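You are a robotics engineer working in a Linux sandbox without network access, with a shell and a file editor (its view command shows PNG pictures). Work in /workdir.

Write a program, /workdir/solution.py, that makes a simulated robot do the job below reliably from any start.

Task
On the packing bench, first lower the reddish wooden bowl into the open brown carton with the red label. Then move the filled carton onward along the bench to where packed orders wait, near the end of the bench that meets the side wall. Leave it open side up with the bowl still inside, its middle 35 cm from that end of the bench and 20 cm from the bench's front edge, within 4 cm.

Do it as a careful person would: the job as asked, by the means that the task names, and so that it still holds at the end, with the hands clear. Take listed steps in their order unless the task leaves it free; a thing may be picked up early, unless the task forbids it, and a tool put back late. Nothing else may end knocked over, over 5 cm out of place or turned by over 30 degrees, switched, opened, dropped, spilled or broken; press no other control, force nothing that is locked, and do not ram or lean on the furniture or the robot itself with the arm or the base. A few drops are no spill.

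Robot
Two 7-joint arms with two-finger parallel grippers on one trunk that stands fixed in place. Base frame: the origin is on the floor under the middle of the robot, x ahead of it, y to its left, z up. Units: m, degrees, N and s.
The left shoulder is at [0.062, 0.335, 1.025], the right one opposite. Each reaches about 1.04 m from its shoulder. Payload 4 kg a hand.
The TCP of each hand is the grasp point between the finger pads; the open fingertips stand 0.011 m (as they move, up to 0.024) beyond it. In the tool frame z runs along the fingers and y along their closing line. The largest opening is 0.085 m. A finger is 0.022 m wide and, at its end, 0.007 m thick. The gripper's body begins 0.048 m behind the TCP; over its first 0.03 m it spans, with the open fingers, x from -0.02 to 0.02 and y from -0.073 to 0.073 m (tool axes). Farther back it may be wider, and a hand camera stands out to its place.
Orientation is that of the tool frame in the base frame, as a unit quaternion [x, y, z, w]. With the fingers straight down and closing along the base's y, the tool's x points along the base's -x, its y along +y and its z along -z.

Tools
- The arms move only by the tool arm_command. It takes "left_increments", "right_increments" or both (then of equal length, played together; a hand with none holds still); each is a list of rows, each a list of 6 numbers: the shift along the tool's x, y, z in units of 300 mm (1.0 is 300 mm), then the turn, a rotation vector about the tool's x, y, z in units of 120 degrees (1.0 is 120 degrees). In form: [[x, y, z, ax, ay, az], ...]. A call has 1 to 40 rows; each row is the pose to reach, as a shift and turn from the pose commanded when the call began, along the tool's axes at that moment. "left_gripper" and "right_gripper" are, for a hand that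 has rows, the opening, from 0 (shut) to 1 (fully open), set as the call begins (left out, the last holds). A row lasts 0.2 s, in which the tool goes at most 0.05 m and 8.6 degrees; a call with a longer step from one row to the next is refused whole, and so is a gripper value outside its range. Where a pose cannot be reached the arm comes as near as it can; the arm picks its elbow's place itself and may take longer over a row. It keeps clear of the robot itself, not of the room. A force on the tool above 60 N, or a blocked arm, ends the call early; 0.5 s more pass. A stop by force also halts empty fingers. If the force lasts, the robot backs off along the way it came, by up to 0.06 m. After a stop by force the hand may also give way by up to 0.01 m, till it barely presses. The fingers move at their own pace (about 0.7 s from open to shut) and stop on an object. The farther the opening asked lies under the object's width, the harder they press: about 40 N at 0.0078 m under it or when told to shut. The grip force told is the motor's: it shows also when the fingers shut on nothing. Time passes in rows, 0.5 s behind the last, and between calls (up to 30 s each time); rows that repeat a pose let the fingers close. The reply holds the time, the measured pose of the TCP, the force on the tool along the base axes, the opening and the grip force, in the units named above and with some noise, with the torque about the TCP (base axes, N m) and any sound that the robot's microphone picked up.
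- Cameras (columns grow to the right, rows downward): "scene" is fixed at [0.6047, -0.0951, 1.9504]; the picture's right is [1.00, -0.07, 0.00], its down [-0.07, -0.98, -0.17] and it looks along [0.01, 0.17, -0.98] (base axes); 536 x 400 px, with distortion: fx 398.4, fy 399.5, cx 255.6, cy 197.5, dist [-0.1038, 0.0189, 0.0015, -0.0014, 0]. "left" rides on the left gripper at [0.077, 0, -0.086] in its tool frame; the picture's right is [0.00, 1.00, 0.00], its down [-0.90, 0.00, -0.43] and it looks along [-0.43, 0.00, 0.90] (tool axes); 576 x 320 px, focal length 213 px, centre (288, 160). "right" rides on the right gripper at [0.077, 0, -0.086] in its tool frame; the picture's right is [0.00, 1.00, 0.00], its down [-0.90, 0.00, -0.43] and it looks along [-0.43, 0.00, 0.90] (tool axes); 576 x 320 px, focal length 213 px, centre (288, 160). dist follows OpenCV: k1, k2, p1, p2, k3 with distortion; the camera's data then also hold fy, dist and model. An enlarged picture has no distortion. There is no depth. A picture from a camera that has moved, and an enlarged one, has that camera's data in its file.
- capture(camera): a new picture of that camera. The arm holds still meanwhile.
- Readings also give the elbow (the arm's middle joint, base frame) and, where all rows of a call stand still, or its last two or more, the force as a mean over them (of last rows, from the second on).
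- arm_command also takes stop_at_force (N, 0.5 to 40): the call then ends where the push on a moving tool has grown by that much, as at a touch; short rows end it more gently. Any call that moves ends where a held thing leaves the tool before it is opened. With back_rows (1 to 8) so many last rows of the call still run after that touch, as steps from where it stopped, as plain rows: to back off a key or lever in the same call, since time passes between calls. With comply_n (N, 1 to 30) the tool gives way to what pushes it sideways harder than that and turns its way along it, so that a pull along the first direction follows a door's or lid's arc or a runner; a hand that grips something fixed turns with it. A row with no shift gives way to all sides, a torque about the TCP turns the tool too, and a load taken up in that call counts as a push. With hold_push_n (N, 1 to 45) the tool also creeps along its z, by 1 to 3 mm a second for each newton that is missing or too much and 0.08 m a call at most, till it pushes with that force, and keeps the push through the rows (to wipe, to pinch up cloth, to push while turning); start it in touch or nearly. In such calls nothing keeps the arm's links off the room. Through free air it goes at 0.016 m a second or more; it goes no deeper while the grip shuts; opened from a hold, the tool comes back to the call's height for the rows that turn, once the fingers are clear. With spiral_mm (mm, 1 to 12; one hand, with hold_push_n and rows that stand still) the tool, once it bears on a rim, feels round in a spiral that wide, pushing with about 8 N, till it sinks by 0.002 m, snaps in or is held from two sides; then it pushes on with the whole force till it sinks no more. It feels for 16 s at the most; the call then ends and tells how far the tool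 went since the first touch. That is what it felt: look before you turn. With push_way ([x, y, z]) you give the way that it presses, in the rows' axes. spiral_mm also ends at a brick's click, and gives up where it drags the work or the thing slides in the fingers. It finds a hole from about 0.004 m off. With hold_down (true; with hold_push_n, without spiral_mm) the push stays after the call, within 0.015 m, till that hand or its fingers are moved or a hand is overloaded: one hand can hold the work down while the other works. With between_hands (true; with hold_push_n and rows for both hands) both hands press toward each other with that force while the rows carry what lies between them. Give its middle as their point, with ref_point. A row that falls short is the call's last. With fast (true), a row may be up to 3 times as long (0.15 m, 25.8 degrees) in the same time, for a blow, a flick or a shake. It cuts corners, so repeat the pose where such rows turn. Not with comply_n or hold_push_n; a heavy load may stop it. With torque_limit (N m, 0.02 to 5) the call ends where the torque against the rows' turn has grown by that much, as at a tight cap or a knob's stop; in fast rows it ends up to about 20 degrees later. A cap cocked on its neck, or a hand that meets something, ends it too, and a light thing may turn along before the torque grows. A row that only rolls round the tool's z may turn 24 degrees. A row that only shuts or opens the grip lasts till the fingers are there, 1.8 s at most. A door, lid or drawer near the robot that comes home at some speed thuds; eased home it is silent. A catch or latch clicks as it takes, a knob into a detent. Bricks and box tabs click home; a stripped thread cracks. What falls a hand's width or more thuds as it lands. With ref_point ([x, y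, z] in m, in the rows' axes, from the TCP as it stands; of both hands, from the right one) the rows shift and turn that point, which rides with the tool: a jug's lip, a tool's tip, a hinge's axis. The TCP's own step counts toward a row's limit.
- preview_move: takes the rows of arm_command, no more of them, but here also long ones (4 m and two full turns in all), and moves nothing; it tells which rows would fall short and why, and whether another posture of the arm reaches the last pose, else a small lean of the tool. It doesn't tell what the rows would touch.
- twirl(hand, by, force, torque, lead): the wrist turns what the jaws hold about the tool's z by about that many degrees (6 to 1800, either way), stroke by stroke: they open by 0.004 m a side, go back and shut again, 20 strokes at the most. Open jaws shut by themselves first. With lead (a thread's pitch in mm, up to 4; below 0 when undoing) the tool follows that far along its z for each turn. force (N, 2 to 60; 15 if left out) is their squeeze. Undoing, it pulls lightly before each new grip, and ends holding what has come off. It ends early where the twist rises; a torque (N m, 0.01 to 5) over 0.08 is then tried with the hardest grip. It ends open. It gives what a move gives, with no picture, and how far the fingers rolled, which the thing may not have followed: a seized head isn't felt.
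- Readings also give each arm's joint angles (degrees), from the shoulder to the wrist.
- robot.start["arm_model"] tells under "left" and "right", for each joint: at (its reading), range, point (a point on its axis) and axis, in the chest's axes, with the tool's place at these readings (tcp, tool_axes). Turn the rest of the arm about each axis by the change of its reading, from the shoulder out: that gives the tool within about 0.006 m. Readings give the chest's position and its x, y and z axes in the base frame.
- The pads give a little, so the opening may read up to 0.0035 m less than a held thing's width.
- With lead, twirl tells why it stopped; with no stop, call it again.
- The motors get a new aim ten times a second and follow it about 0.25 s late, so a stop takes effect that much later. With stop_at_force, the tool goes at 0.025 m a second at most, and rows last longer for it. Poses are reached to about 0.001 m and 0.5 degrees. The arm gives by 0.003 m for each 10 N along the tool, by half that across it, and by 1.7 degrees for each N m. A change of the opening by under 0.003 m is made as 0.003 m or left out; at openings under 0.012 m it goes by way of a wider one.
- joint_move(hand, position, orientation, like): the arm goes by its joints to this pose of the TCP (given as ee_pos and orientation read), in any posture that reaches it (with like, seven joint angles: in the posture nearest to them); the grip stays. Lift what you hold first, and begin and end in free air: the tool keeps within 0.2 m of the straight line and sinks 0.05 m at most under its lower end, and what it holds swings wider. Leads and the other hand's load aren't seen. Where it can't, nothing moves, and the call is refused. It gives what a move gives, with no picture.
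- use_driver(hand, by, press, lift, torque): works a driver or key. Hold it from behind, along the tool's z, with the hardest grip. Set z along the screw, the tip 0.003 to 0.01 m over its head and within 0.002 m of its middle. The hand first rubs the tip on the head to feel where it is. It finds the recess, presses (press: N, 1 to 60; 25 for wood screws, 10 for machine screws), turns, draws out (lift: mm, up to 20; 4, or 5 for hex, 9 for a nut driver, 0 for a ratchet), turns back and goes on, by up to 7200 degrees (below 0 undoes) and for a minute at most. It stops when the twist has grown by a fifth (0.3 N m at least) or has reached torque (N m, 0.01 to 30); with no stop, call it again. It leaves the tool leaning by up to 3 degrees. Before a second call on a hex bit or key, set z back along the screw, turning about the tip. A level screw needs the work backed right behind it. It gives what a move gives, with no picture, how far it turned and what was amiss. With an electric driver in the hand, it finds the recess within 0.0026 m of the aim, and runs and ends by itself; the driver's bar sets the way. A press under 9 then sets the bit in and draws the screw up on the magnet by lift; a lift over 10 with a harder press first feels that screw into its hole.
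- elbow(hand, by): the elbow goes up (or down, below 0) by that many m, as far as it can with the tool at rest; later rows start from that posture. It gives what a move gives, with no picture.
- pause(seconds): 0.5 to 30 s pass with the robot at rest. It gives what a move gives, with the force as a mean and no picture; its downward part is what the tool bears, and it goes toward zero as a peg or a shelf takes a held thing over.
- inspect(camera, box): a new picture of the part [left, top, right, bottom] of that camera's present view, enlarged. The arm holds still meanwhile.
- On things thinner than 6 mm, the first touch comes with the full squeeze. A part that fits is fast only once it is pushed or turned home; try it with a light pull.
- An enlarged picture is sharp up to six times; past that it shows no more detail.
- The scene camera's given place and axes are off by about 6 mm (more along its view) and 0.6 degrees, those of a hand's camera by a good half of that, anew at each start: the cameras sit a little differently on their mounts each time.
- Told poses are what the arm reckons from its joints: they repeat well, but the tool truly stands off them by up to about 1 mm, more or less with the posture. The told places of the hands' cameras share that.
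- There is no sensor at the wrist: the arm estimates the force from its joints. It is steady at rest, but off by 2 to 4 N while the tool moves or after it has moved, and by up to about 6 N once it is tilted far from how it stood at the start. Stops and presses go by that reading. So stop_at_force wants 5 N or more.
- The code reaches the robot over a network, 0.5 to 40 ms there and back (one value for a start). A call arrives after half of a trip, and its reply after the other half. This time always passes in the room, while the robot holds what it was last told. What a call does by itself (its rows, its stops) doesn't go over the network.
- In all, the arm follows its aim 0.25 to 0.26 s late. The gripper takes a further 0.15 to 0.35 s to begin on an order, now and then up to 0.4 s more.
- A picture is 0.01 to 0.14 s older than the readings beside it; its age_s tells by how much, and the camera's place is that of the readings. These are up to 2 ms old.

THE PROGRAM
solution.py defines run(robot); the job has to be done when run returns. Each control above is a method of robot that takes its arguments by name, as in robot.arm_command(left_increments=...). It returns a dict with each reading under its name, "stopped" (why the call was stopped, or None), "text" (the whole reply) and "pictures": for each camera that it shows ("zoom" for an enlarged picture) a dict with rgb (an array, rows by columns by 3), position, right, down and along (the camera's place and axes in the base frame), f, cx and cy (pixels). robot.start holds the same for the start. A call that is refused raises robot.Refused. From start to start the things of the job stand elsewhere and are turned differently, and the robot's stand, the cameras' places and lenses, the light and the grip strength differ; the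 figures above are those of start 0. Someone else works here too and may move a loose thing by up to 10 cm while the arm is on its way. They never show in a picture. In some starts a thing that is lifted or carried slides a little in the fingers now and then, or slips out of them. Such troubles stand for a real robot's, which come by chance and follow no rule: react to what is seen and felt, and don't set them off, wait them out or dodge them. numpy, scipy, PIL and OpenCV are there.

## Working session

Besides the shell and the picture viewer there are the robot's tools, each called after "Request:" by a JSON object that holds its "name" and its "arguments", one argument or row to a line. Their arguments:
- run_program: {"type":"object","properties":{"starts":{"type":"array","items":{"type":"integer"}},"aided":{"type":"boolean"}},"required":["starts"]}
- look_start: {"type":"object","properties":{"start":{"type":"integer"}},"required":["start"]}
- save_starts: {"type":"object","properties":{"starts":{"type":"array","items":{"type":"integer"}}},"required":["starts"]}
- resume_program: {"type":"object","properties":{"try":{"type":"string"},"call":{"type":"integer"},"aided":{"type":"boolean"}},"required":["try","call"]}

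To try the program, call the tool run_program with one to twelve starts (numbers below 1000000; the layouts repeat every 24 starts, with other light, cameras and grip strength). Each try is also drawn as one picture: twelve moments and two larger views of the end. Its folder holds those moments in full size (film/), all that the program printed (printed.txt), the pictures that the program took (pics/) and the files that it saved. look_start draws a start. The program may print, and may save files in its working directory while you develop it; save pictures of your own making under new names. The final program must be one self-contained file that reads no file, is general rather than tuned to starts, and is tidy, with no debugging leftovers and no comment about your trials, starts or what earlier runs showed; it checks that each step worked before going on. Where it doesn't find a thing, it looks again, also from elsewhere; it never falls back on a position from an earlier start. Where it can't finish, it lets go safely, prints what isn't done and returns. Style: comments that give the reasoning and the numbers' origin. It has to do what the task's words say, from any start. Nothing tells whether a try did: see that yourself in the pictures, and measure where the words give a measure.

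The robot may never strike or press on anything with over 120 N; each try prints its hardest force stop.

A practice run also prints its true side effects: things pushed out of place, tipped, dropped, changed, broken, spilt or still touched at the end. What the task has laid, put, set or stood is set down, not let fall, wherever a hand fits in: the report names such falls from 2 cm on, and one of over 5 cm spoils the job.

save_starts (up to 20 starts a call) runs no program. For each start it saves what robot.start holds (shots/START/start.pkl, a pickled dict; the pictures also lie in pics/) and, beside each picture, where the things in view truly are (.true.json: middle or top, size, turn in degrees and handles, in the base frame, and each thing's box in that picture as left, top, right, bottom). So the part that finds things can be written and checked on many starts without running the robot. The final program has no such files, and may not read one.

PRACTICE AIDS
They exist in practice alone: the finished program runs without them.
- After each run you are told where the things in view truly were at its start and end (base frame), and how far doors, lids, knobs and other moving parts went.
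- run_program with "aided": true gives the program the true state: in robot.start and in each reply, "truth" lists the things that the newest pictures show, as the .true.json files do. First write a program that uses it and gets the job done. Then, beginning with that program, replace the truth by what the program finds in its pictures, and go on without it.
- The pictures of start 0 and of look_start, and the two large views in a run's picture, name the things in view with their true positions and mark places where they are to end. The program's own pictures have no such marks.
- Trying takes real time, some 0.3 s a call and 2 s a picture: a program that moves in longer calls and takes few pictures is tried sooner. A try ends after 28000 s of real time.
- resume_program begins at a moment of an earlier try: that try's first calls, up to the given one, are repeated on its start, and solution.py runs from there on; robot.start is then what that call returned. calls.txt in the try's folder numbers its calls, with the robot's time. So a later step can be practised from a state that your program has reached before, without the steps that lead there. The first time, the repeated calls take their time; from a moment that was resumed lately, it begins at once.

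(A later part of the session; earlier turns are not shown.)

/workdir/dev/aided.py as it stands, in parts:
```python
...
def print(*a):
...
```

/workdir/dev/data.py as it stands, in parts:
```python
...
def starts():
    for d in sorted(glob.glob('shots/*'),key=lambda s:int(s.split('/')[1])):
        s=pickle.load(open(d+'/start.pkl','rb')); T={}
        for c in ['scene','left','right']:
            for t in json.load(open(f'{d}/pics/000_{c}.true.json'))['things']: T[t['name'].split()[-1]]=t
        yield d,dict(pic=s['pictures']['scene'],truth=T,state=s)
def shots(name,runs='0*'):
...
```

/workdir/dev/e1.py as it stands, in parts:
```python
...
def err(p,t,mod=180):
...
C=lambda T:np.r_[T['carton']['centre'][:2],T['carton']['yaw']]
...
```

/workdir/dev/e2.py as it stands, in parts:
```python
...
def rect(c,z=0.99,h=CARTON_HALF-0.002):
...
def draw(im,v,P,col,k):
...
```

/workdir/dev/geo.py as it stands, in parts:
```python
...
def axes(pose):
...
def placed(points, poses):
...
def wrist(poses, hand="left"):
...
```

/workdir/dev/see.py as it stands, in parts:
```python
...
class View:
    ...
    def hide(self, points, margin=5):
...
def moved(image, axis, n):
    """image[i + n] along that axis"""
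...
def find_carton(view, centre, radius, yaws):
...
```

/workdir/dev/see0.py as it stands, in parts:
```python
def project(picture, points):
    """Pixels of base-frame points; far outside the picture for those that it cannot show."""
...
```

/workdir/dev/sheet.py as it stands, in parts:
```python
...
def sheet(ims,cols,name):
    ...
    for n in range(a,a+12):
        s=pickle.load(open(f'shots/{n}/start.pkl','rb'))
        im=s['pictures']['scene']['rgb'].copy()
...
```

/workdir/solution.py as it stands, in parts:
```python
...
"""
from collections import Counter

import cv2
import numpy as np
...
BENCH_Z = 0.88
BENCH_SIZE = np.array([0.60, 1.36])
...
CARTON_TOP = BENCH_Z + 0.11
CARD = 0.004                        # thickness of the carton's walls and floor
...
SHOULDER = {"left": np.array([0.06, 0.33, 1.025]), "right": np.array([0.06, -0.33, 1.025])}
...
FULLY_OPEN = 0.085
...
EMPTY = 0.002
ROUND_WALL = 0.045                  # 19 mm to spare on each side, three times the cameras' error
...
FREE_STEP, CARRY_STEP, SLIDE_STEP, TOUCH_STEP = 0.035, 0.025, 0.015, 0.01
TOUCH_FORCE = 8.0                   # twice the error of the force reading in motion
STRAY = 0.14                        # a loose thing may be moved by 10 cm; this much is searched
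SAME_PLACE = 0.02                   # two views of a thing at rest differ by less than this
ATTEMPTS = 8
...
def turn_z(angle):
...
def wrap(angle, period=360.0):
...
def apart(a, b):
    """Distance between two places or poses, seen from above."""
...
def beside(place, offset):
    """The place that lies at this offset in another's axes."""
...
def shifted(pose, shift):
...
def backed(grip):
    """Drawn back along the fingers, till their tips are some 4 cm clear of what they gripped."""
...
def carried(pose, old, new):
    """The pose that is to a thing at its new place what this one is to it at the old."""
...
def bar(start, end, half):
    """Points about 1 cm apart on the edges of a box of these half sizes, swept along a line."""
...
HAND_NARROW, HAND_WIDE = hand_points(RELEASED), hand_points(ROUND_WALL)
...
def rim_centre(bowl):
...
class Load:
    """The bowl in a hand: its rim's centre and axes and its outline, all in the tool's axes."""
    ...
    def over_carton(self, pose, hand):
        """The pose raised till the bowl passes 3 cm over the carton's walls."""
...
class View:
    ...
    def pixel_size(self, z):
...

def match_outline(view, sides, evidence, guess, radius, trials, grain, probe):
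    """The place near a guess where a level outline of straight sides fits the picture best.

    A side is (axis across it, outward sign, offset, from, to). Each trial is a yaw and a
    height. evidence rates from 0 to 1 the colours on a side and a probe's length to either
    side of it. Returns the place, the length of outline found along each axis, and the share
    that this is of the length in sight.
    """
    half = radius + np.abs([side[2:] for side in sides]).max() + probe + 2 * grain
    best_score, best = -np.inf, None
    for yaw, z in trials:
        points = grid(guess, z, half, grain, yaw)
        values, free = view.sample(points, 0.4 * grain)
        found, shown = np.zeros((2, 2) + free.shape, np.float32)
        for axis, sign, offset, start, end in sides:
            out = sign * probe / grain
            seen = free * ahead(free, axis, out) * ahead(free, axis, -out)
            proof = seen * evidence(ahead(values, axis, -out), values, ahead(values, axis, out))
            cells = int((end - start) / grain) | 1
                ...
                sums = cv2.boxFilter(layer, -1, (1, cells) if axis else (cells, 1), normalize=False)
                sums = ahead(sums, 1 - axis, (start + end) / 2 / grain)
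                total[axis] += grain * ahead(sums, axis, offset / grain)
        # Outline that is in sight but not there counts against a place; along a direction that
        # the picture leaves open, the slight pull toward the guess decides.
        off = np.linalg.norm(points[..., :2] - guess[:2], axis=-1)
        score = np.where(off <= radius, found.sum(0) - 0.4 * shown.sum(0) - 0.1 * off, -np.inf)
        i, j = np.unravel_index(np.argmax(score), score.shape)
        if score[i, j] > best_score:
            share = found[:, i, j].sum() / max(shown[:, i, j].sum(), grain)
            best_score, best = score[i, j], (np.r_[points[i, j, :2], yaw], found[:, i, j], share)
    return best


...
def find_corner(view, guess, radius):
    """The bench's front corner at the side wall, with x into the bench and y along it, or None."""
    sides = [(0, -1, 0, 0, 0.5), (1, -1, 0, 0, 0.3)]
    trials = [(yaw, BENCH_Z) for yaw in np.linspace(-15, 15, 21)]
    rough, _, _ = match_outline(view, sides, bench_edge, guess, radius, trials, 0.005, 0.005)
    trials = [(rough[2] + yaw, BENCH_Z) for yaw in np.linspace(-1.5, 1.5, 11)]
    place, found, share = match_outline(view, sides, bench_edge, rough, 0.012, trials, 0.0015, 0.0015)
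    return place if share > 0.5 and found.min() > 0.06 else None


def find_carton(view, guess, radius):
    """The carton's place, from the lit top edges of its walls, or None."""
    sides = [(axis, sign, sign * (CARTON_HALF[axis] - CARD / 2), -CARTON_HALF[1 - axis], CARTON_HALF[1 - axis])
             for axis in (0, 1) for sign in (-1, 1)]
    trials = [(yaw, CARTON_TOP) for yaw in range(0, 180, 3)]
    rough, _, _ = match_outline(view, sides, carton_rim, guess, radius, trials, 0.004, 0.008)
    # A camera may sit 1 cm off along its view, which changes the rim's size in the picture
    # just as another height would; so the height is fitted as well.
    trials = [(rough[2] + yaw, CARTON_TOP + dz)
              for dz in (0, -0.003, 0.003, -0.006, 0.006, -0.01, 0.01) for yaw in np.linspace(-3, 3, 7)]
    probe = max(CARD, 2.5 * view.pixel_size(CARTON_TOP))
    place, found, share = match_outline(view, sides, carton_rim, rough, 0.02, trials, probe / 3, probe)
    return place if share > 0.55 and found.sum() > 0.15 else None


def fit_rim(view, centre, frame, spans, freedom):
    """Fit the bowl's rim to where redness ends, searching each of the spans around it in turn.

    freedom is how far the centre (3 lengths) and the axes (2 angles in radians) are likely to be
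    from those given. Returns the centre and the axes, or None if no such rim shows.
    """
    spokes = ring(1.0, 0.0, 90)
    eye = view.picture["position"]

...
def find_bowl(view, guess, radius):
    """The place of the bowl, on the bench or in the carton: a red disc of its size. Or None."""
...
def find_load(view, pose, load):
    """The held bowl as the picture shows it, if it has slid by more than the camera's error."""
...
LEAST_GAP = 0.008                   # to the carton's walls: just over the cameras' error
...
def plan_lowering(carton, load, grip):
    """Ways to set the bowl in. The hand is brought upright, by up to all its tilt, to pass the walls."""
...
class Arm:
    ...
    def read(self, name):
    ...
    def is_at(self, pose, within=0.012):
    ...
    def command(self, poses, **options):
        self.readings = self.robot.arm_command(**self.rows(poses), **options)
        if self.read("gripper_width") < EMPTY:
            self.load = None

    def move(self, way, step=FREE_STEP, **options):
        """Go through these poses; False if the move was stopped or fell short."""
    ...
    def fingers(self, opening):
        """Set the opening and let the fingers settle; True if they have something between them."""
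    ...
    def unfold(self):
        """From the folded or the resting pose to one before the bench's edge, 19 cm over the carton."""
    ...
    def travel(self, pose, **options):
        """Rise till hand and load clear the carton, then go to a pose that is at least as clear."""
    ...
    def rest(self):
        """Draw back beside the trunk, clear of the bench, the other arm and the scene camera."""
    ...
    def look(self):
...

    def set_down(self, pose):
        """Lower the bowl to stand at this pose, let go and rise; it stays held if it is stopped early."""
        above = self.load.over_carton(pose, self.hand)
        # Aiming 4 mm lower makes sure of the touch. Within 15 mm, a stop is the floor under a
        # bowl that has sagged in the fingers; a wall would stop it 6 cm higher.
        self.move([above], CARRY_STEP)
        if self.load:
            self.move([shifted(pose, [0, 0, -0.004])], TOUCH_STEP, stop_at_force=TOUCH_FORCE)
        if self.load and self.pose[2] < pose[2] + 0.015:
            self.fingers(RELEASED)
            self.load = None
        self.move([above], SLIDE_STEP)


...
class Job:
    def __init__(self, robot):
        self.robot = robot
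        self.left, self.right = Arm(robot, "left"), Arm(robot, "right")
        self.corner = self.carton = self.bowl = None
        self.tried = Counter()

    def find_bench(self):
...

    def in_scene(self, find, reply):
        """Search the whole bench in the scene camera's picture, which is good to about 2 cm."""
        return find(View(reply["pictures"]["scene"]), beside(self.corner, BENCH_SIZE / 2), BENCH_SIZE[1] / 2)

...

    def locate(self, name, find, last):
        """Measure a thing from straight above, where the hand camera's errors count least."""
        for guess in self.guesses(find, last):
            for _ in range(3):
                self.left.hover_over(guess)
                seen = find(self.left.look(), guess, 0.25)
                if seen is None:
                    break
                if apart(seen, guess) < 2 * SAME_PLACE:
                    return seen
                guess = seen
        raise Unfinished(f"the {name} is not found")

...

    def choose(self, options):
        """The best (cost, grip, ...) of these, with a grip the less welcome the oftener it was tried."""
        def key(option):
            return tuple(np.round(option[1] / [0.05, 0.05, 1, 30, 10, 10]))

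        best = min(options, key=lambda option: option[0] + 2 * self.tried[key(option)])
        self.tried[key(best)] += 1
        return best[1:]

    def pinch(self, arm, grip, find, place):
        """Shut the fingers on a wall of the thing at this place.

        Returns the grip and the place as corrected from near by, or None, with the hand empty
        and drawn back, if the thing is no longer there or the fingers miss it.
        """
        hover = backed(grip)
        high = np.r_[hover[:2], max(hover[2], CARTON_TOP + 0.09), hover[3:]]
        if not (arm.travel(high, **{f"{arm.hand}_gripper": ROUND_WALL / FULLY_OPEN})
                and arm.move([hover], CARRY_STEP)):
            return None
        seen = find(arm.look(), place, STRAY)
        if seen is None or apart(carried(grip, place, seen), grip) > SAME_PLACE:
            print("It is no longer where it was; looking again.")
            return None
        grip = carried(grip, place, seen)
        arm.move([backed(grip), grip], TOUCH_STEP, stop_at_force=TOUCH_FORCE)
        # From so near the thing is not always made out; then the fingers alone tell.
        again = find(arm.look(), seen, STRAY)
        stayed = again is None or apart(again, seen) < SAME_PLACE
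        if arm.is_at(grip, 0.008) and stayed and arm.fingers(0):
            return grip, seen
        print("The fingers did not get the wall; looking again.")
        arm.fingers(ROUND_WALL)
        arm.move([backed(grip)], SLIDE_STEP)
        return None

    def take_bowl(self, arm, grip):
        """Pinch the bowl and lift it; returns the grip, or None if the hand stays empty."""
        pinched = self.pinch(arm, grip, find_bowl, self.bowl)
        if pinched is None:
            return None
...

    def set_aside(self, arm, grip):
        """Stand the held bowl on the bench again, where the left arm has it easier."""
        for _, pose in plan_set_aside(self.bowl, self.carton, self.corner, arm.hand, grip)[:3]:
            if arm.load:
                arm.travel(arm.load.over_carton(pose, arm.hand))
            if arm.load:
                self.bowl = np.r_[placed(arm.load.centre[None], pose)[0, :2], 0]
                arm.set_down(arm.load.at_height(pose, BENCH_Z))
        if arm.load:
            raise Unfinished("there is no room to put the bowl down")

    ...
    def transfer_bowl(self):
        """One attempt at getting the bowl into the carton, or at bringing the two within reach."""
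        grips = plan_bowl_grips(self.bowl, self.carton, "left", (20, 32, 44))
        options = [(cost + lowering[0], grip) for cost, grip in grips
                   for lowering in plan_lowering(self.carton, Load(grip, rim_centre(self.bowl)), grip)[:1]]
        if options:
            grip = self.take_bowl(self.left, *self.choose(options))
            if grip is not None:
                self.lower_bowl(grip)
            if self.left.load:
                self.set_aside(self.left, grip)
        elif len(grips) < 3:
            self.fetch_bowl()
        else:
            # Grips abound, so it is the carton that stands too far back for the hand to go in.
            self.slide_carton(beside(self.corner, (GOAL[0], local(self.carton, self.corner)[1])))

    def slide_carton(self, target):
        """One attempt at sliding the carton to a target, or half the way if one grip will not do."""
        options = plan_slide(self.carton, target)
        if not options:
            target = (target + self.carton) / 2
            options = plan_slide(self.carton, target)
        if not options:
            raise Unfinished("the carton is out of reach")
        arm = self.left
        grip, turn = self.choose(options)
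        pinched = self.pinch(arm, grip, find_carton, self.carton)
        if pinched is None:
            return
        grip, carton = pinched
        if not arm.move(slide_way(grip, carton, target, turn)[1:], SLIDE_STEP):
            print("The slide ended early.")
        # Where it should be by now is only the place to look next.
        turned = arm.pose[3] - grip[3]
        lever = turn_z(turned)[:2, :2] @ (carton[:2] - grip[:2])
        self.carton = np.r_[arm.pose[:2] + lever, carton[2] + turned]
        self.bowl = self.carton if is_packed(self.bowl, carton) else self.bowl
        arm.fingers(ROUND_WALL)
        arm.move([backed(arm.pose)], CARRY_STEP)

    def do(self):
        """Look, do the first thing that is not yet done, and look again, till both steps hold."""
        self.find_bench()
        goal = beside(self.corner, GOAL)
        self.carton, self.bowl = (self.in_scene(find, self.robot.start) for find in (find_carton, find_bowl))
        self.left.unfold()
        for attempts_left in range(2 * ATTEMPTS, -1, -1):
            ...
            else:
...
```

View /workdir/dev/a.png

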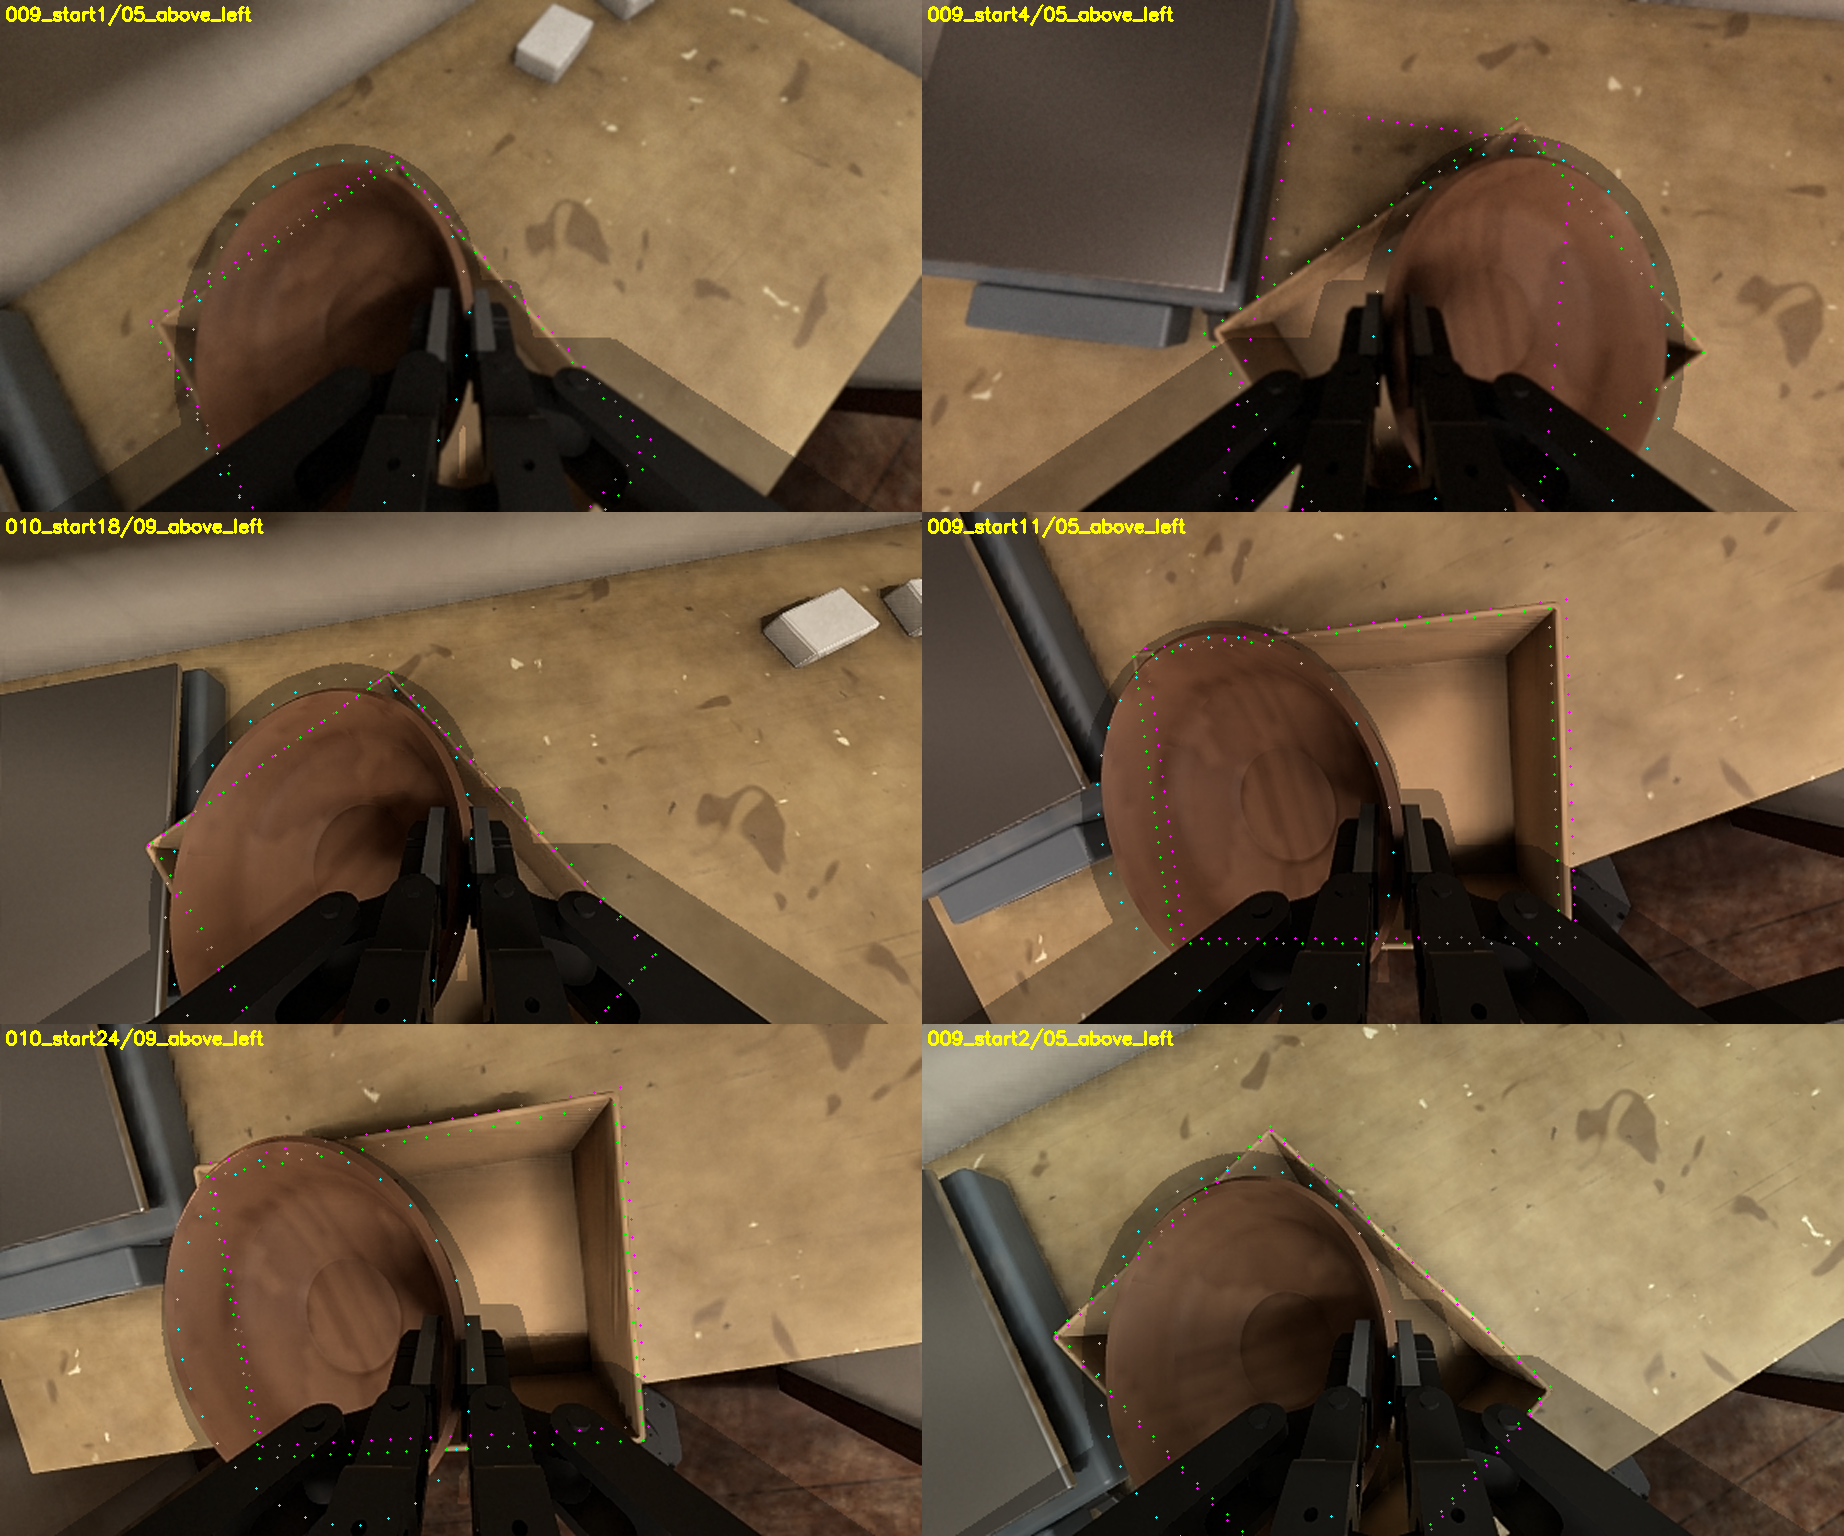

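```bash
cd /workdir && cat > dev/e3.py <<'EOF'
import sys; sys.path.insert(0,'dev')
from e2 import *
ims=[]
for f,d in shots('above_scene'):
    T=d['truth']; v=View(d['pic']); p=d['pose']
    if 'bowl' not in T or T['bowl']['centre'][2]<1: continue
    n=int(f.split('start')[1].split('/')[0])
    v0=View(pickle.load(open(f'shots/{n}/start.pkl','rb'))['pictures']['scene']); c0=find_carton(v0,C(T),0.05)
    side=1 if (axes(p).T@(T['bowl']['centre']-p[:3]))[1]<0 else -1
    g=np.r_[0,0,BENCH_Z,0,side*21,p[5]]; g[:3]+=np.array([0,-side*0.068,0.037])-0.012*axes(g)[:,2]
    load=Load(g,rim_centre(np.zeros(3)))
    v.hide(placed(load.points,p),3); v.hide(placed(HAND_NARROW,p),3)
    J=[p[:3]-0.12*axes(p)[:,2],wrist(p,'left')+SHOULDER['left'],np.array(d['state']['left_elbow']),SHOULDER['left']]
    for a,b in zip(J[:-1],J[1:]): v.hide(bar(a,b,(0.045,)*3),3)
    c=find_carton(v,C(T)+[0.03,-0.04,0],0.14); print(f[5:16],err(c,c0),last[-1][1:],flush=True)
    k=2; rgb=d['pic']['rgb'].copy(); rgb[v.free==0]=rgb[v.free==0]*0.7
    im=cv2.resize(rgb,None,fx=k,fy=k,interpolation=cv2.INTER_CUBIC)
    draw(im,v,rect(last[-1][0]),(255,0,255),k)
    u=(v.project(np.r_[C(T)[:2],0.99])*k).astype(int); im=np.pad(im,((200,200),(200,200),(0,0)))[u[1]+20:u[1]+380,u[0]+20:u[0]+380].copy()
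    cv2.putText(im,f[5:16],(5,20),0,0.6,(255,255,0),2); ims.append(im)
sheet(ims,6,'dev/a.png')
EOF
python3 dev/e3.py
```

```text
008_start0/ [ 1.94 -0.85  0.  ] (array([0.17, 0.21], dtype=float32), np.float32(0.83068866))
009_start1/ [42.79 -4.68 -1.  ] (array([0.21, 0.3 ], dtype=float32), np.float32(0.81476647))
009_start10 [ 1.34 -1.77  0.  ] (array([0.21, 0.28], dtype=float32), np.float32(0.9179811))
009_start11 [1.29 0.87 1.  ] (array([0.17, 0.15], dtype=float32), np.float32(0.8563117))
009_start12 [ 0.09 -4.58  0.  ] (array([0.2 , 0.22], dtype=float32), np.float32(0.75053275))
009_start2/ [ 0.77 -0.2   0.  ] (array([0.13, 0.21], dtype=float32), np.float32(0.9235593))
009_start3/ [-0.18  0.77  0.  ] (array([0.12, 0.24], dtype=float32), np.float32(0.8627995))
009_start4/ [-0.56 -0.08  0.  ] (array([0.23, 0.27], dtype=float32), np.float32(0.8989084))
009_start5/ [-0.29 -1.46  0.  ] (array([0.17, 0.31], dtype=float32), np.float32(0.8714407))
009_start6/ [2.69 0.47 0.  ] (array([0.19, 0.28], dtype=float32), np.float32(0.9269343))
009_start7/ [-0.01 -2.01  0.  ] (array([0.28, 0.29], dtype=float32), np.float32(0.90424675))
009_start8/ [ 1.28 -0.98  0.  ] (array([0.3, 0.3], dtype=float32), np.float32(0.89768726))
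009_start9/ [ 0.56 -1.48  0.  ] (array([0.26, 0.27], dtype=float32), np.float32(0.93739784))
010_start13 [-0.81 -1.86  0.  ] (array([0.27, 0.16], dtype=float32), np.float32(0.942039))
010_start15 [ 1.47 -1.44  0.  ] (array([0.22, 0.29], dtype=float32), np.float32(0.91969836))
010_start16 [-0.52  1.03  0.  ] (array([0.15, 0.14], dtype=float32), np.float32(0.7954196))
010_start18 [ 0.2  -2.06  1.  ] (array([0.17, 0.21], dtype=float32), np.float32(0.93354857))
010_start19 [-2.62  1.47  0.  ] (array([0.19, 0.22], dtype=float32), np.float32(0.9039833))
010_start21 [ 1.57 -1.43  0.  ] (array([0.24, 0.26], dtype=float32), np.float32(0.86538243))
010_start22 [-0.41 -0.58  0.  ] (array([0.22, 0.27], dtype=float32), np.float32(0.7977143))
010_start24 [0.29 1.11 0.  ] (array([0.19, 0.27], dtype=float32), np.float32(0.80963635))
```

View /workdir/dev/a.png

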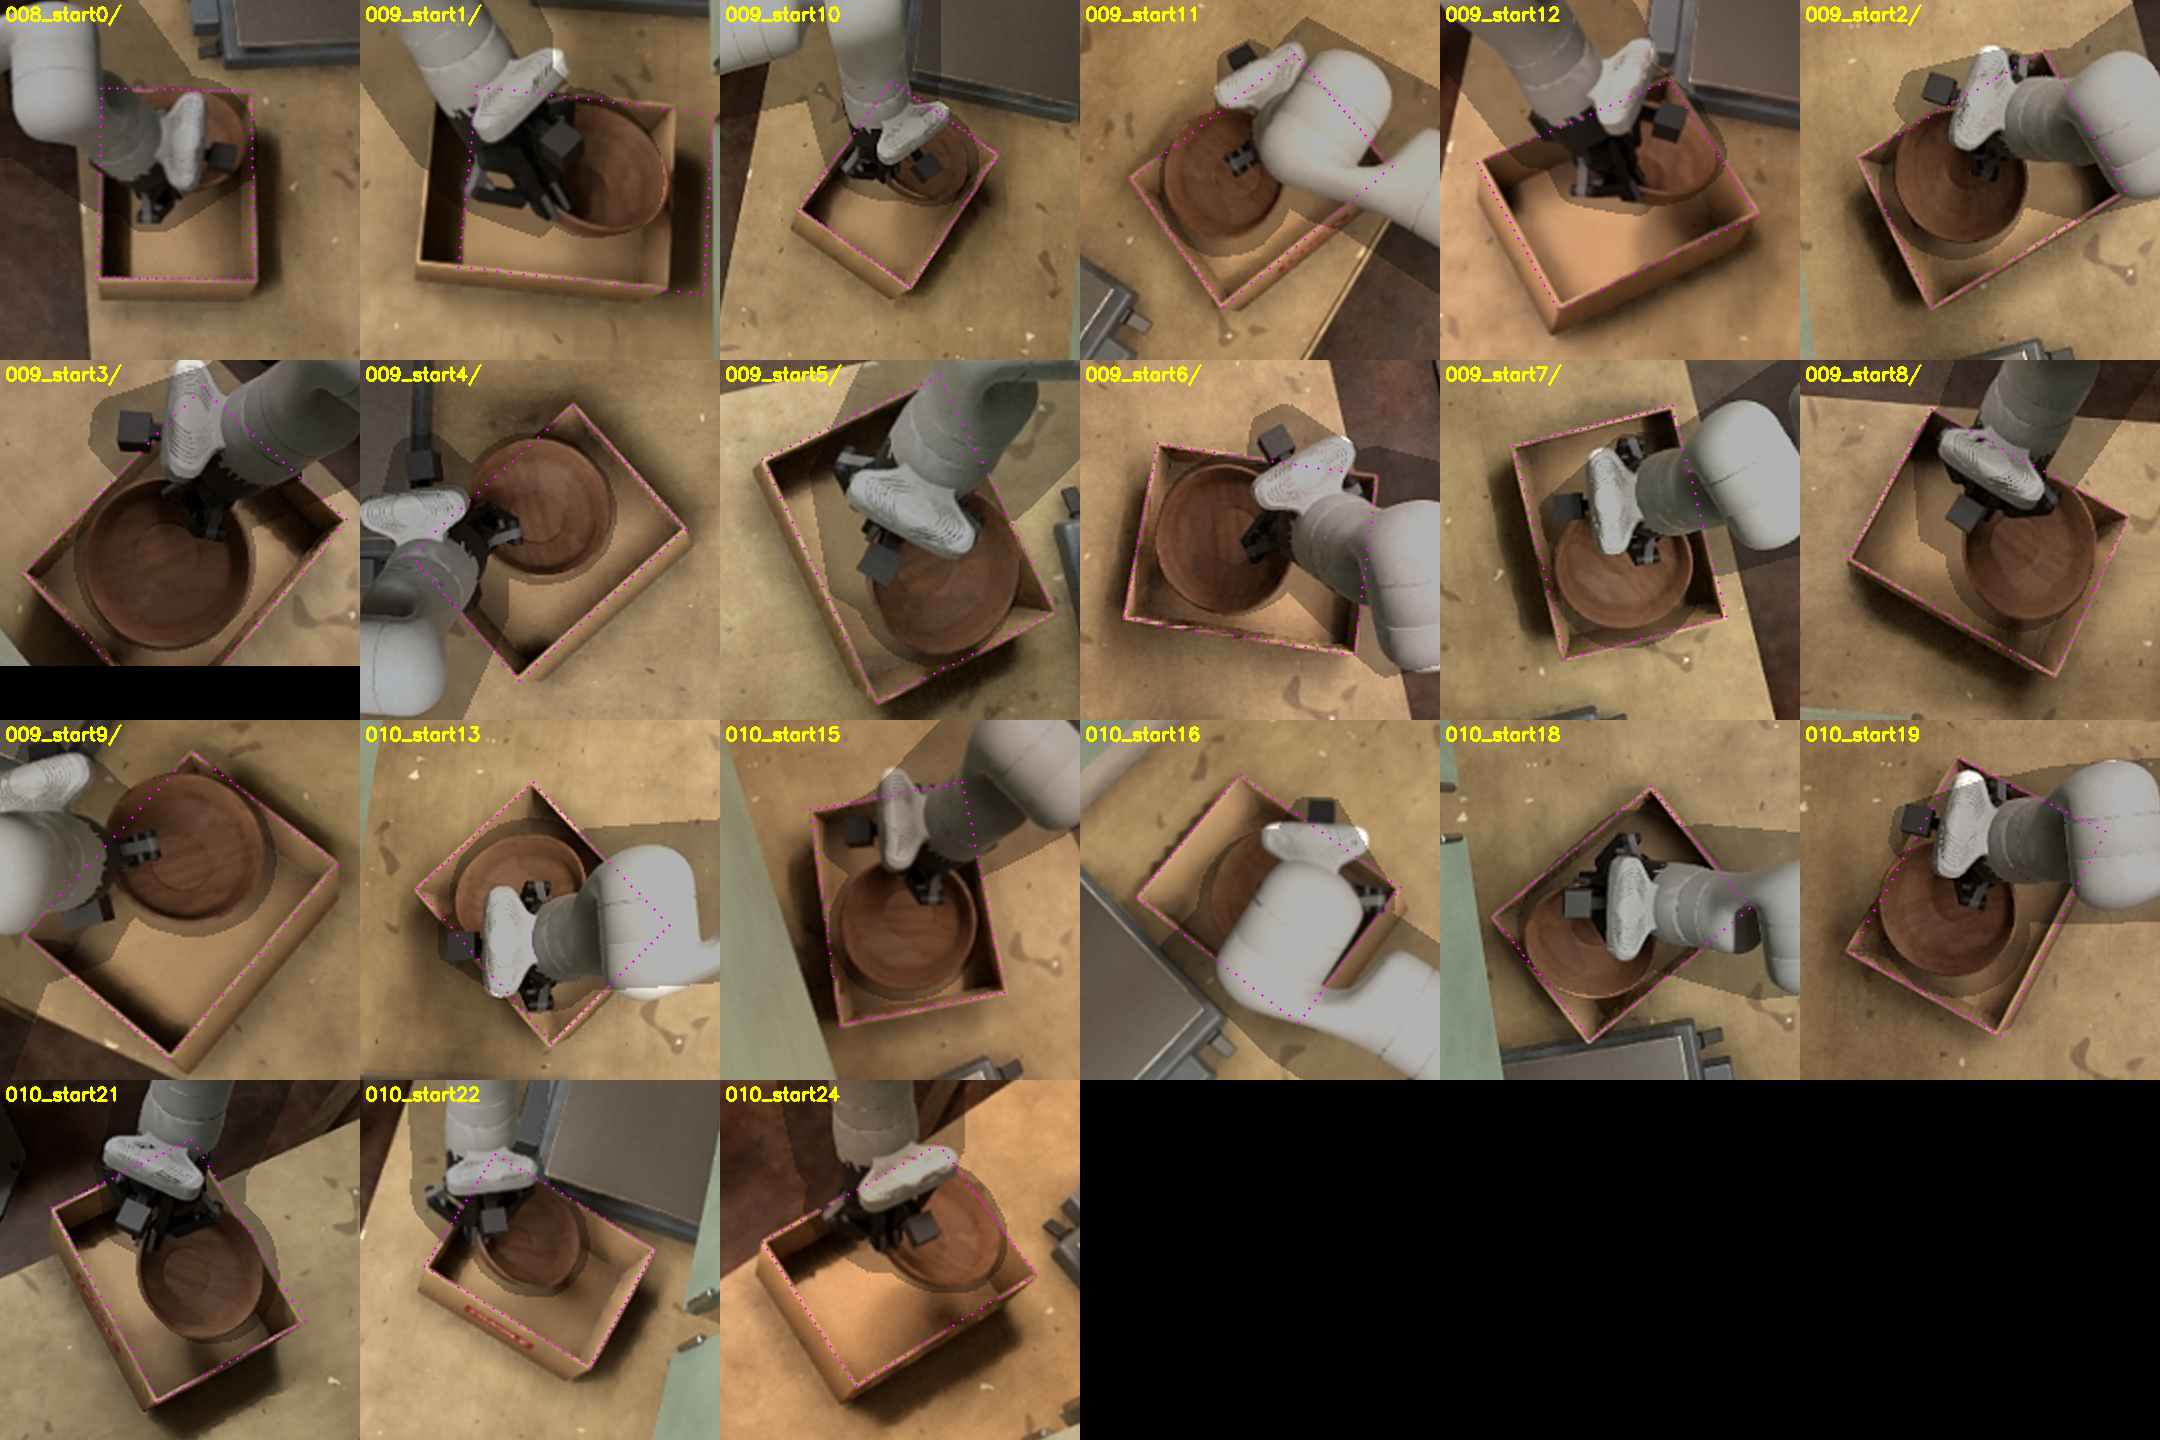

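```bash
cd /workdir && python3 - <<'EOF'
s=open('solution.py').read()
def rep(a,b):
    global s
    assert s.count(a)==1,(s.count(a),a)
    s=s.replace(a,b)
rep('''from collections import Counter

import cv2''','''from collections import namedtuple

import cv2''')
rep('''def match_outline(view''','''# found is the length of outline that shows along each axis, share its part of the length in sight.
Match = namedtuple("Match", "score place found share")


def match_outline(view''')
rep('''    """The place near a guess where a level outline of straight sides fits the picture best.
''','''    """The Match near a guess where a level outline of straight sides fits the picture best.
''')
rep('''    side of it. Returns the place, the length of outline found along each axis, and the share
    that this is of the length in sight.
''','''    side of it.
''')
rep('''    best_score, best = -np.inf, None
''','''    matches = []
''')
rep('''        if score[i, j] > best_score:
            share = found[:, i, j].sum() / max(shown[:, i, j].sum(), grain)
            best_score, best = score[i, j], (np.r_[points[i, j, :2], yaw], found[:, i, j], share)
    return best
''','''        share = found[:, i, j].sum() / max(shown[:, i, j].sum(), grain)
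        matches.append(Match(score[i, j], np.r_[points[i, j, :2], yaw], found[:, i, j].copy(), share))
    return max(matches, key=lambda match: match.score)
''')
rep('''    rough, _, _ = match_outline(view, sides, bench_edge, guess, radius, trials, 0.005, 0.005)
''','''    rough = match_outline(view, sides, bench_edge, guess, radius, trials, 0.005, 0.005).place
''')
rep('''    place, found, share = match_outline(view, sides, bench_edge, rough, 0.012, trials, 0.0015, 0.0015)
    return place if share > 0.5 and found.min() > 0.06 else None
''','''    best = match_outline(view, sides, bench_edge, rough, 0.012, trials, 0.0015, 0.0015)
    return best.place if best.share > 0.5 and best.found.min() > 0.06 else None
''')
a=s.index('    rough, _, _ = match_outline(view, sides, carton_rim'); b=s.index('def fit_rim')
s=s[:a]+'''    rough = match_outline(view, sides, carton_rim, guess, radius, trials, 0.004, 0.008).place
    probe = max(CARD, 2.5 * view.pixel_size(CARTON_TOP))

    def refined(near):
        # A camera may sit 1 cm off along its view, which changes the rim's size in the picture
        # just as another height would; so the height is fitted as well.
        trials = [(near[2] + yaw, CARTON_TOP + dz)
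                  for dz in (0, -0.003, 0.003, -0.006, 0.006, -0.01, 0.01) for yaw in range(-3, 4)]
        return match_outline(view, sides, carton_rim, near, SAME_PLACE, trials, probe / 3, probe)

    # The coarse search can take a shadow's edge for a rim, so the guess gets a close look too.
    agreed = apart(rough, guess) < SAME_PLACE / 2 and abs(wrap(rough[2] - guess[2], 180)) < 3
    best = max(map(refined, [rough] if agreed else [rough, guess]), key=lambda match: match.score)
    return best.place if best.share > 0.55 and best.found.sum() > 0.15 else None


'''+s[b:]
rep('''        if self.read("gripper_width") < EMPTY:
            self.load = None
''','''        if self.read("gripper_width") < EMPTY or "left the tool" in (self.readings["stopped"] or ""):
            if self.load:
                print("The bowl has slipped out of the fingers.")
            self.load = None
''')
rep('''    def set_down(self, pose):''','''    def outline(self):
        """Convex parts that cover the arm, whose links are 9 cm thick, with its hand and load."""
        pose = self.pose
        joints = [pose[:3] - 0.12 * axes(pose)[:, 2], SHOULDER[self.hand] + wrist(pose, self.hand),
                  self.read("elbow"), SHOULDER[self.hand]]
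        parts = [bar(a, b, (0.045, 0.045, 0.045)) for a, b in zip(joints, joints[1:])]
        parts.append(placed(HAND_WIDE, pose))
        return parts + [placed(self.load.points, pose)] if self.load else parts

    def pinch(self, grip, in_place=True):
        """Shut on the wall between the fingers; else, or if they come up empty, open and draw back."""
        if in_place and self.is_at(grip, 0.008) and self.fingers(0):
            return True
        print("The fingers did not get the wall; looking again.")
        self.fingers(ROUND_WALL)
        self.move([backed(grip)], SLIDE_STEP)
        return False

    def set_down(self, pose):''')
rep('''        self.tried = Counter()
''','''        self.tried = []
''')
a=s.index('    def in_scene(self'); b=s.index('    def locate(self')
s=s[:a]+'''    def scene(self):
        view = View(self.robot.capture(camera="scene")["pictures"]["scene"])
        for part in self.left.outline() + self.right.outline():
            view.hide(part, 3)
        return view

    def search(self, find, view):
        """Search the whole bench in a view of the scene camera, which is good to about 2 cm."""
        return find(view, beside(self.corner, BENCH_SIZE / 2), BENCH_SIZE[1] / 2)

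    def guesses(self, find, last):
        """Where to look: where the thing was last seen, where the scene camera has it, all along the bench."""
        if last is not None:
            yield last
        self.left.rest()
        seen = self.search(find, self.scene())
        self.left.unfold()
        if seen is not None:
            yield seen
        for along in (0.95, 0.65, 0.35):
            yield beside(self.corner, (0.22, along))

'''+s[b:]
a=s.index('    def choose(self'); b=s.index('    def set_aside(self')
s=s[:a]+'''    def choose(self, options):
        """The best of these (cost, pose, ...), without its cost; what was tried in vain counts as worse."""
        def cost(option):
            alike = np.array([0.02, 0.02, 0.02, 15, 10, 10])
            return option[0] + 2 * sum((np.abs(option[1] - pose) < alike).all() for pose in self.tried)

        return min(options, key=cost)[1:]

    def straddle(self, arm, grip, find, place):
        """Bring the open fingers round a wall of the thing at this place, feeling for obstacles.

        Returns the grip and the place as corrected from close by, or None if the thing has been moved.
        """
        self.tried.append(grip)
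        hover = backed(grip)
        high = np.r_[hover[:2], max(hover[2], CARTON_TOP + 0.09), hover[3:]]
        opening = {f"{arm.hand}_gripper": ROUND_WALL / FULLY_OPEN}
        if not (arm.travel(high, **opening) and arm.move([hover], CARRY_STEP)):
            print("The arm did not get there; trying another grip.")
            return None
        seen = find(arm.look(), place, STRAY)
        if seen is None or apart(carried(grip, place, seen), grip) > SAME_PLACE:
            print("The thing to grip is no longer where it was; looking again.")
            return None
        grip = carried(grip, place, seen)
        arm.move([backed(grip), grip], TOUCH_STEP, stop_at_force=TOUCH_FORCE)
        return grip, seen

    def take_bowl(self, arm, grip):
        """Pinch the bowl and lift it; returns the grip, or None if the hand stays empty."""
        reached = self.straddle(arm, grip, find_bowl, self.bowl)
        if reached is None:
            return None
        grip, self.bowl = reached
        # It may have been moved even now. Where the picture does not tell, the fingers will.
        seen = find_bowl(arm.look(), self.bowl, STRAY)
        if not arm.pinch(grip, seen is None or apart(seen, self.bowl) < SAME_PLACE):
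            return None
        arm.load = Load(grip, rim_centre(self.bowl))
        arm.move([arm.load.over_carton(grip, arm.hand)], CARRY_STEP)
        return grip if arm.load else None

    def carton_under_bowl(self, scene_error):
        """The carton's place while the held bowl is over it and hides it from the hand's camera."""
        seen = find_carton(self.scene(), self.carton + scene_error, STRAY)
        if seen is not None:
            return seen - scene_error
        # The bowl fills one half of the hand's picture; a step its way puts the carton in the other.
        arm = self.left
        arm.travel(shifted(arm.pose, turn_z(arm.pose[3]) @ [0, -0.12 * np.sign(arm.load.centre[1]), 0.03]))
        view = arm.look()
        if arm.load:
            view.hide(placed(arm.load.points, arm.pose), 10)
        return find_carton(view, self.carton, STRAY)

    def lower_bowl(self, grip, scene_error):
        """Bring the held bowl over the carton, and set it in once both are seen to be as planned."""
        arm = self.left
        for _ in range(ATTEMPTS):
            load = arm.load
            options = plan_lowering(self.carton, load, grip) if load else []
            if not options:
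                return
            pose, = self.choose(options)
            arrived = arm.travel(load.over_carton(pose, arm.hand))
            if not arm.load:
                return
            arm.load = find_load(arm.look(), arm.pose, load)
            seen = self.carton_under_bowl(scene_error)
            if seen is None:
                return
            if apart(carried(pose, self.carton, seen), pose) > LEAST_GAP:
                print("The carton is no longer where it was; following it.")
                self.carton = seen
            elif arm.load is load:
                self.tried.append(pose)
                if arrived:
                    arm.set_down(pose)

'''+s[b:]
rep('''            grip = self.take_bowl(self.left, *self.choose(options))
            if grip is not None:
                self.lower_bowl(grip)
''','''            # The scene camera's error stays the same, so it tells within 5 mm if the carton is moved.
            seen = find_carton(self.scene(), self.carton, SAME_PLACE)
            scene_error = np.zeros(3) if seen is None else wrap(seen - self.carton, 180)
            grip = self.take_bowl(self.left, *self.choose(options))
            if grip is not None:
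                self.lower_bowl(grip, scene_error)
''')
rep('''        pinched = self.pinch(arm, grip, find_carton, self.carton)
        if pinched is None:
            return
        grip, carton = pinched
''','''        reached = self.straddle(arm, grip, find_carton, self.carton)
        if reached is None or not arm.pinch(reached[0]):
            return
        grip, carton = reached
''')
rep('''        self.carton, self.bowl = (self.in_scene(find, self.robot.start) for find in (find_carton, find_bowl))
''','''        first = View(self.robot.start["pictures"]["scene"])
        self.carton, self.bowl = self.search(find_carton, first), self.search(find_bowl, first)
''')
open('solution.py','w').write(s)
EOF
sed -i 's/print(f\[5:16\],err(c,c0),last\[-1\]\[1:\],flush=True)/print(f[5:16],err(c,c0),[(round(float(l.score),3),round(float(l.share),2)) for l in last[-2:]],flush=True)/; s/rect(last\[-1\]\[0\])/rect(last[-1].place)/; s/C(T)+\[0.03,-0.04,0\]/c0/' dev/e3.py && python3 dev/e3.py
```

```text
008_start0/ [ 1.91 -0.22  0.  ] [(0.192, 0.81), (0.198, 0.83)]
009_start1/ [-1.84 -2.24  0.  ] [(0.268, 0.88), (0.292, 0.88)]
009_start10 [ 1.49 -2.52  0.  ] [(0.232, 0.86), (0.275, 0.91)]
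009_start11 [0.71 1.94 0.  ] [(0.146, 0.85), (0.169, 0.85)]
009_start12 [ 0.48 -4.56  0.  ] [(0.192, 0.74), (0.198, 0.75)]
009_start2/ [0. 0. 0.] [(0.139, 0.8), (0.194, 0.93)]
009_start3/ [-0.03  0.59  0.  ] [(0.172, 0.85), (0.192, 0.86)]
009_start4/ [-0.17 -0.16  0.  ] [(0.284, 0.92), (0.275, 0.9)]
009_start5/ [-0.6  -0.92  0.  ] [(0.203, 0.82), (0.264, 0.88)]
009_start6/ [2.58 1.27 0.  ] [(0.234, 0.86), (0.268, 0.92)]
009_start7/ [ 0.   -2.01  0.  ] [(0.28, 0.89), (0.32, 0.9)]
009_start8/ [ 0.22 -0.03  0.  ] [(0.273, 0.81), (0.332, 0.9)]
009_start9/ [-0.21 -0.79  0.  ] [(0.27, 0.9), (0.301, 0.95)]
010_start13 [-1.46 -1.51  0.  ] [(0.198, 0.9), (0.249, 0.93)]
010_start15 [ 2.07 -0.4   0.  ] [(0.251, 0.91), (0.288, 0.92)]
010_start16 [-0.25 -0.03  0.  ] [(0.133, 0.76), (0.143, 0.79)]
010_start18 [-0.59 -3.01  1.  ] [(0.171, 0.87), (0.213, 0.92)]
010_start19 [-1.7   0.91  0.  ] [(0.187, 0.84), (0.229, 0.9)]
010_start21 [ 1.99 -2.02  0.  ] [(0.199, 0.75), (0.267, 0.86)]
010_start22 [0.25 0.27 0.  ] [(0.215, 0.75), (0.254, 0.81)]
010_start24 [0.16 1.8  0.  ] [(0.186, 0.72), (0.234, 0.81)]
```

Request:
{"name": "run_program", "arguments": {
  "starts": [17,23,14,18]
}}

```text
start 17: the program ran to its end; ended at 102 s after 49 calls; force stops 0; side effects: none; picture: runs/011_start17/film.png
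truly, at the start (base frame, m): finished cherry bowl middle [0.83, -0.078, 0.904], turned -19.0 degrees; shipping carton middle [0.735, 0.216, 0.935], turned 112.0 degrees; packing bench top [0.93, 0.13, 0.88], turned -90.0 degrees
truly, at the end (base frame, m): finished cherry bowl middle [0.823, -0.184, 0.908], turned 43.0 degrees; shipping carton middle [0.828, -0.196, 0.935], turned 97.0 degrees; packing bench top [0.93, 0.13, 0.88], turned -90.0 degrees
truly, parts that move: parcel scale switch turns from 0 (shut) to 50 (open) degrees: 0 at the start, 0 to 0 on the way, 0 at the end
Done: the bowl is in the carton, which stands 0.3 cm from its place.

start 23: the program ran to its end; ended at 99 s after 49 calls; force stops 0; side effects: none; picture: runs/011_start23/film.png
truly, at the start (base frame, m): finished cherry bowl middle [0.702, -0.023, 0.904], turned 165.0 degrees; shipping carton middle [0.744, 0.342, 0.935], turned -24.0 degrees; packing bench top [0.88, 0.18, 0.88], turned -90.0 degrees
truly, at the end (base frame, m): finished cherry bowl middle [0.809, -0.153, 0.908], turned -151.0 degrees; shipping carton middle [0.787, -0.152, 0.935], turned -24.0 degrees; packing bench top [0.88, 0.18, 0.88], turned -90.0 degrees
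truly, parts that move: parcel scale switch turns from 0 (shut) to 50 (open) degrees: 0 at the start, 0 to 0 on the way, 0 at the end; parcel scale pan slides from 0 (shut) to 12 (open) mm: -0 at the start, -0 to -0 on the way, -0 at the end
Done: the bowl is in the carton, which stands 0.2 cm from its place.

start 14: the program ran to its end; ended at 102 s after 49 calls; force stops 0; side effects: none; picture: runs/011_start14/film.png
truly, at the start (base frame, m): finished cherry bowl middle [0.801, -0.067, 0.904], turned 160.0 degrees; shipping carton middle [0.907, 0.271, 0.935], turned -123.0 degrees; packing bench top [0.93, 0.13, 0.88], turned -90.0 degrees
truly, at the end (base frame, m): finished cherry bowl middle [0.859, -0.19, 0.908], turned 158.0 degrees; shipping carton middle [0.833, -0.196, 0.935], turned -138.0 degrees; packing bench top [0.93, 0.13, 0.88], turned -90.0 degrees
truly, parts that move: parcel scale switch turns from 0 (shut) to 50 (open) degrees: 0 at the start, 0 to 0 on the way, 0 at the end; parcel scale pan slides from 0 (shut) to 12 (open) mm: -0 at the start, -0 to -0 on the way, -0 at the end
Done: the bowl is in the carton, which stands 0.4 cm from its place.

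start 18: the program ran to its end; ended at 106 s after 49 calls; force stops 0; side effects: none; picture: runs/011_start18/film.png
truly, at the start (base frame, m): finished cherry bowl middle [0.698, -0.032, 0.904], turned 99.0 degrees; shipping carton middle [0.859, 0.271, 0.935], turned 29.0 degrees; packing bench top [0.88, 0.13, 0.88], turned -90.0 degrees
truly, at the end (base frame, m): finished cherry bowl middle [0.8, -0.204, 0.908], turned 129.0 degrees; shipping carton middle [0.778, -0.194, 0.935], turned 29.0 degrees; packing bench top [0.88, 0.13, 0.88], turned -90.0 degrees
truly, parts that move: parcel scale switch turns from 0 (shut) to 50 (open) degrees: 0 at the start, 0 to 0 on the way, 0 at the end; parcel scale pan slides from 0 (shut) to 12 (open) mm: -0 at the start, -0 to -0 on the way, -0 at the end
Done: the bowl is in the carton, which stands 0.4 cm from its place.
```

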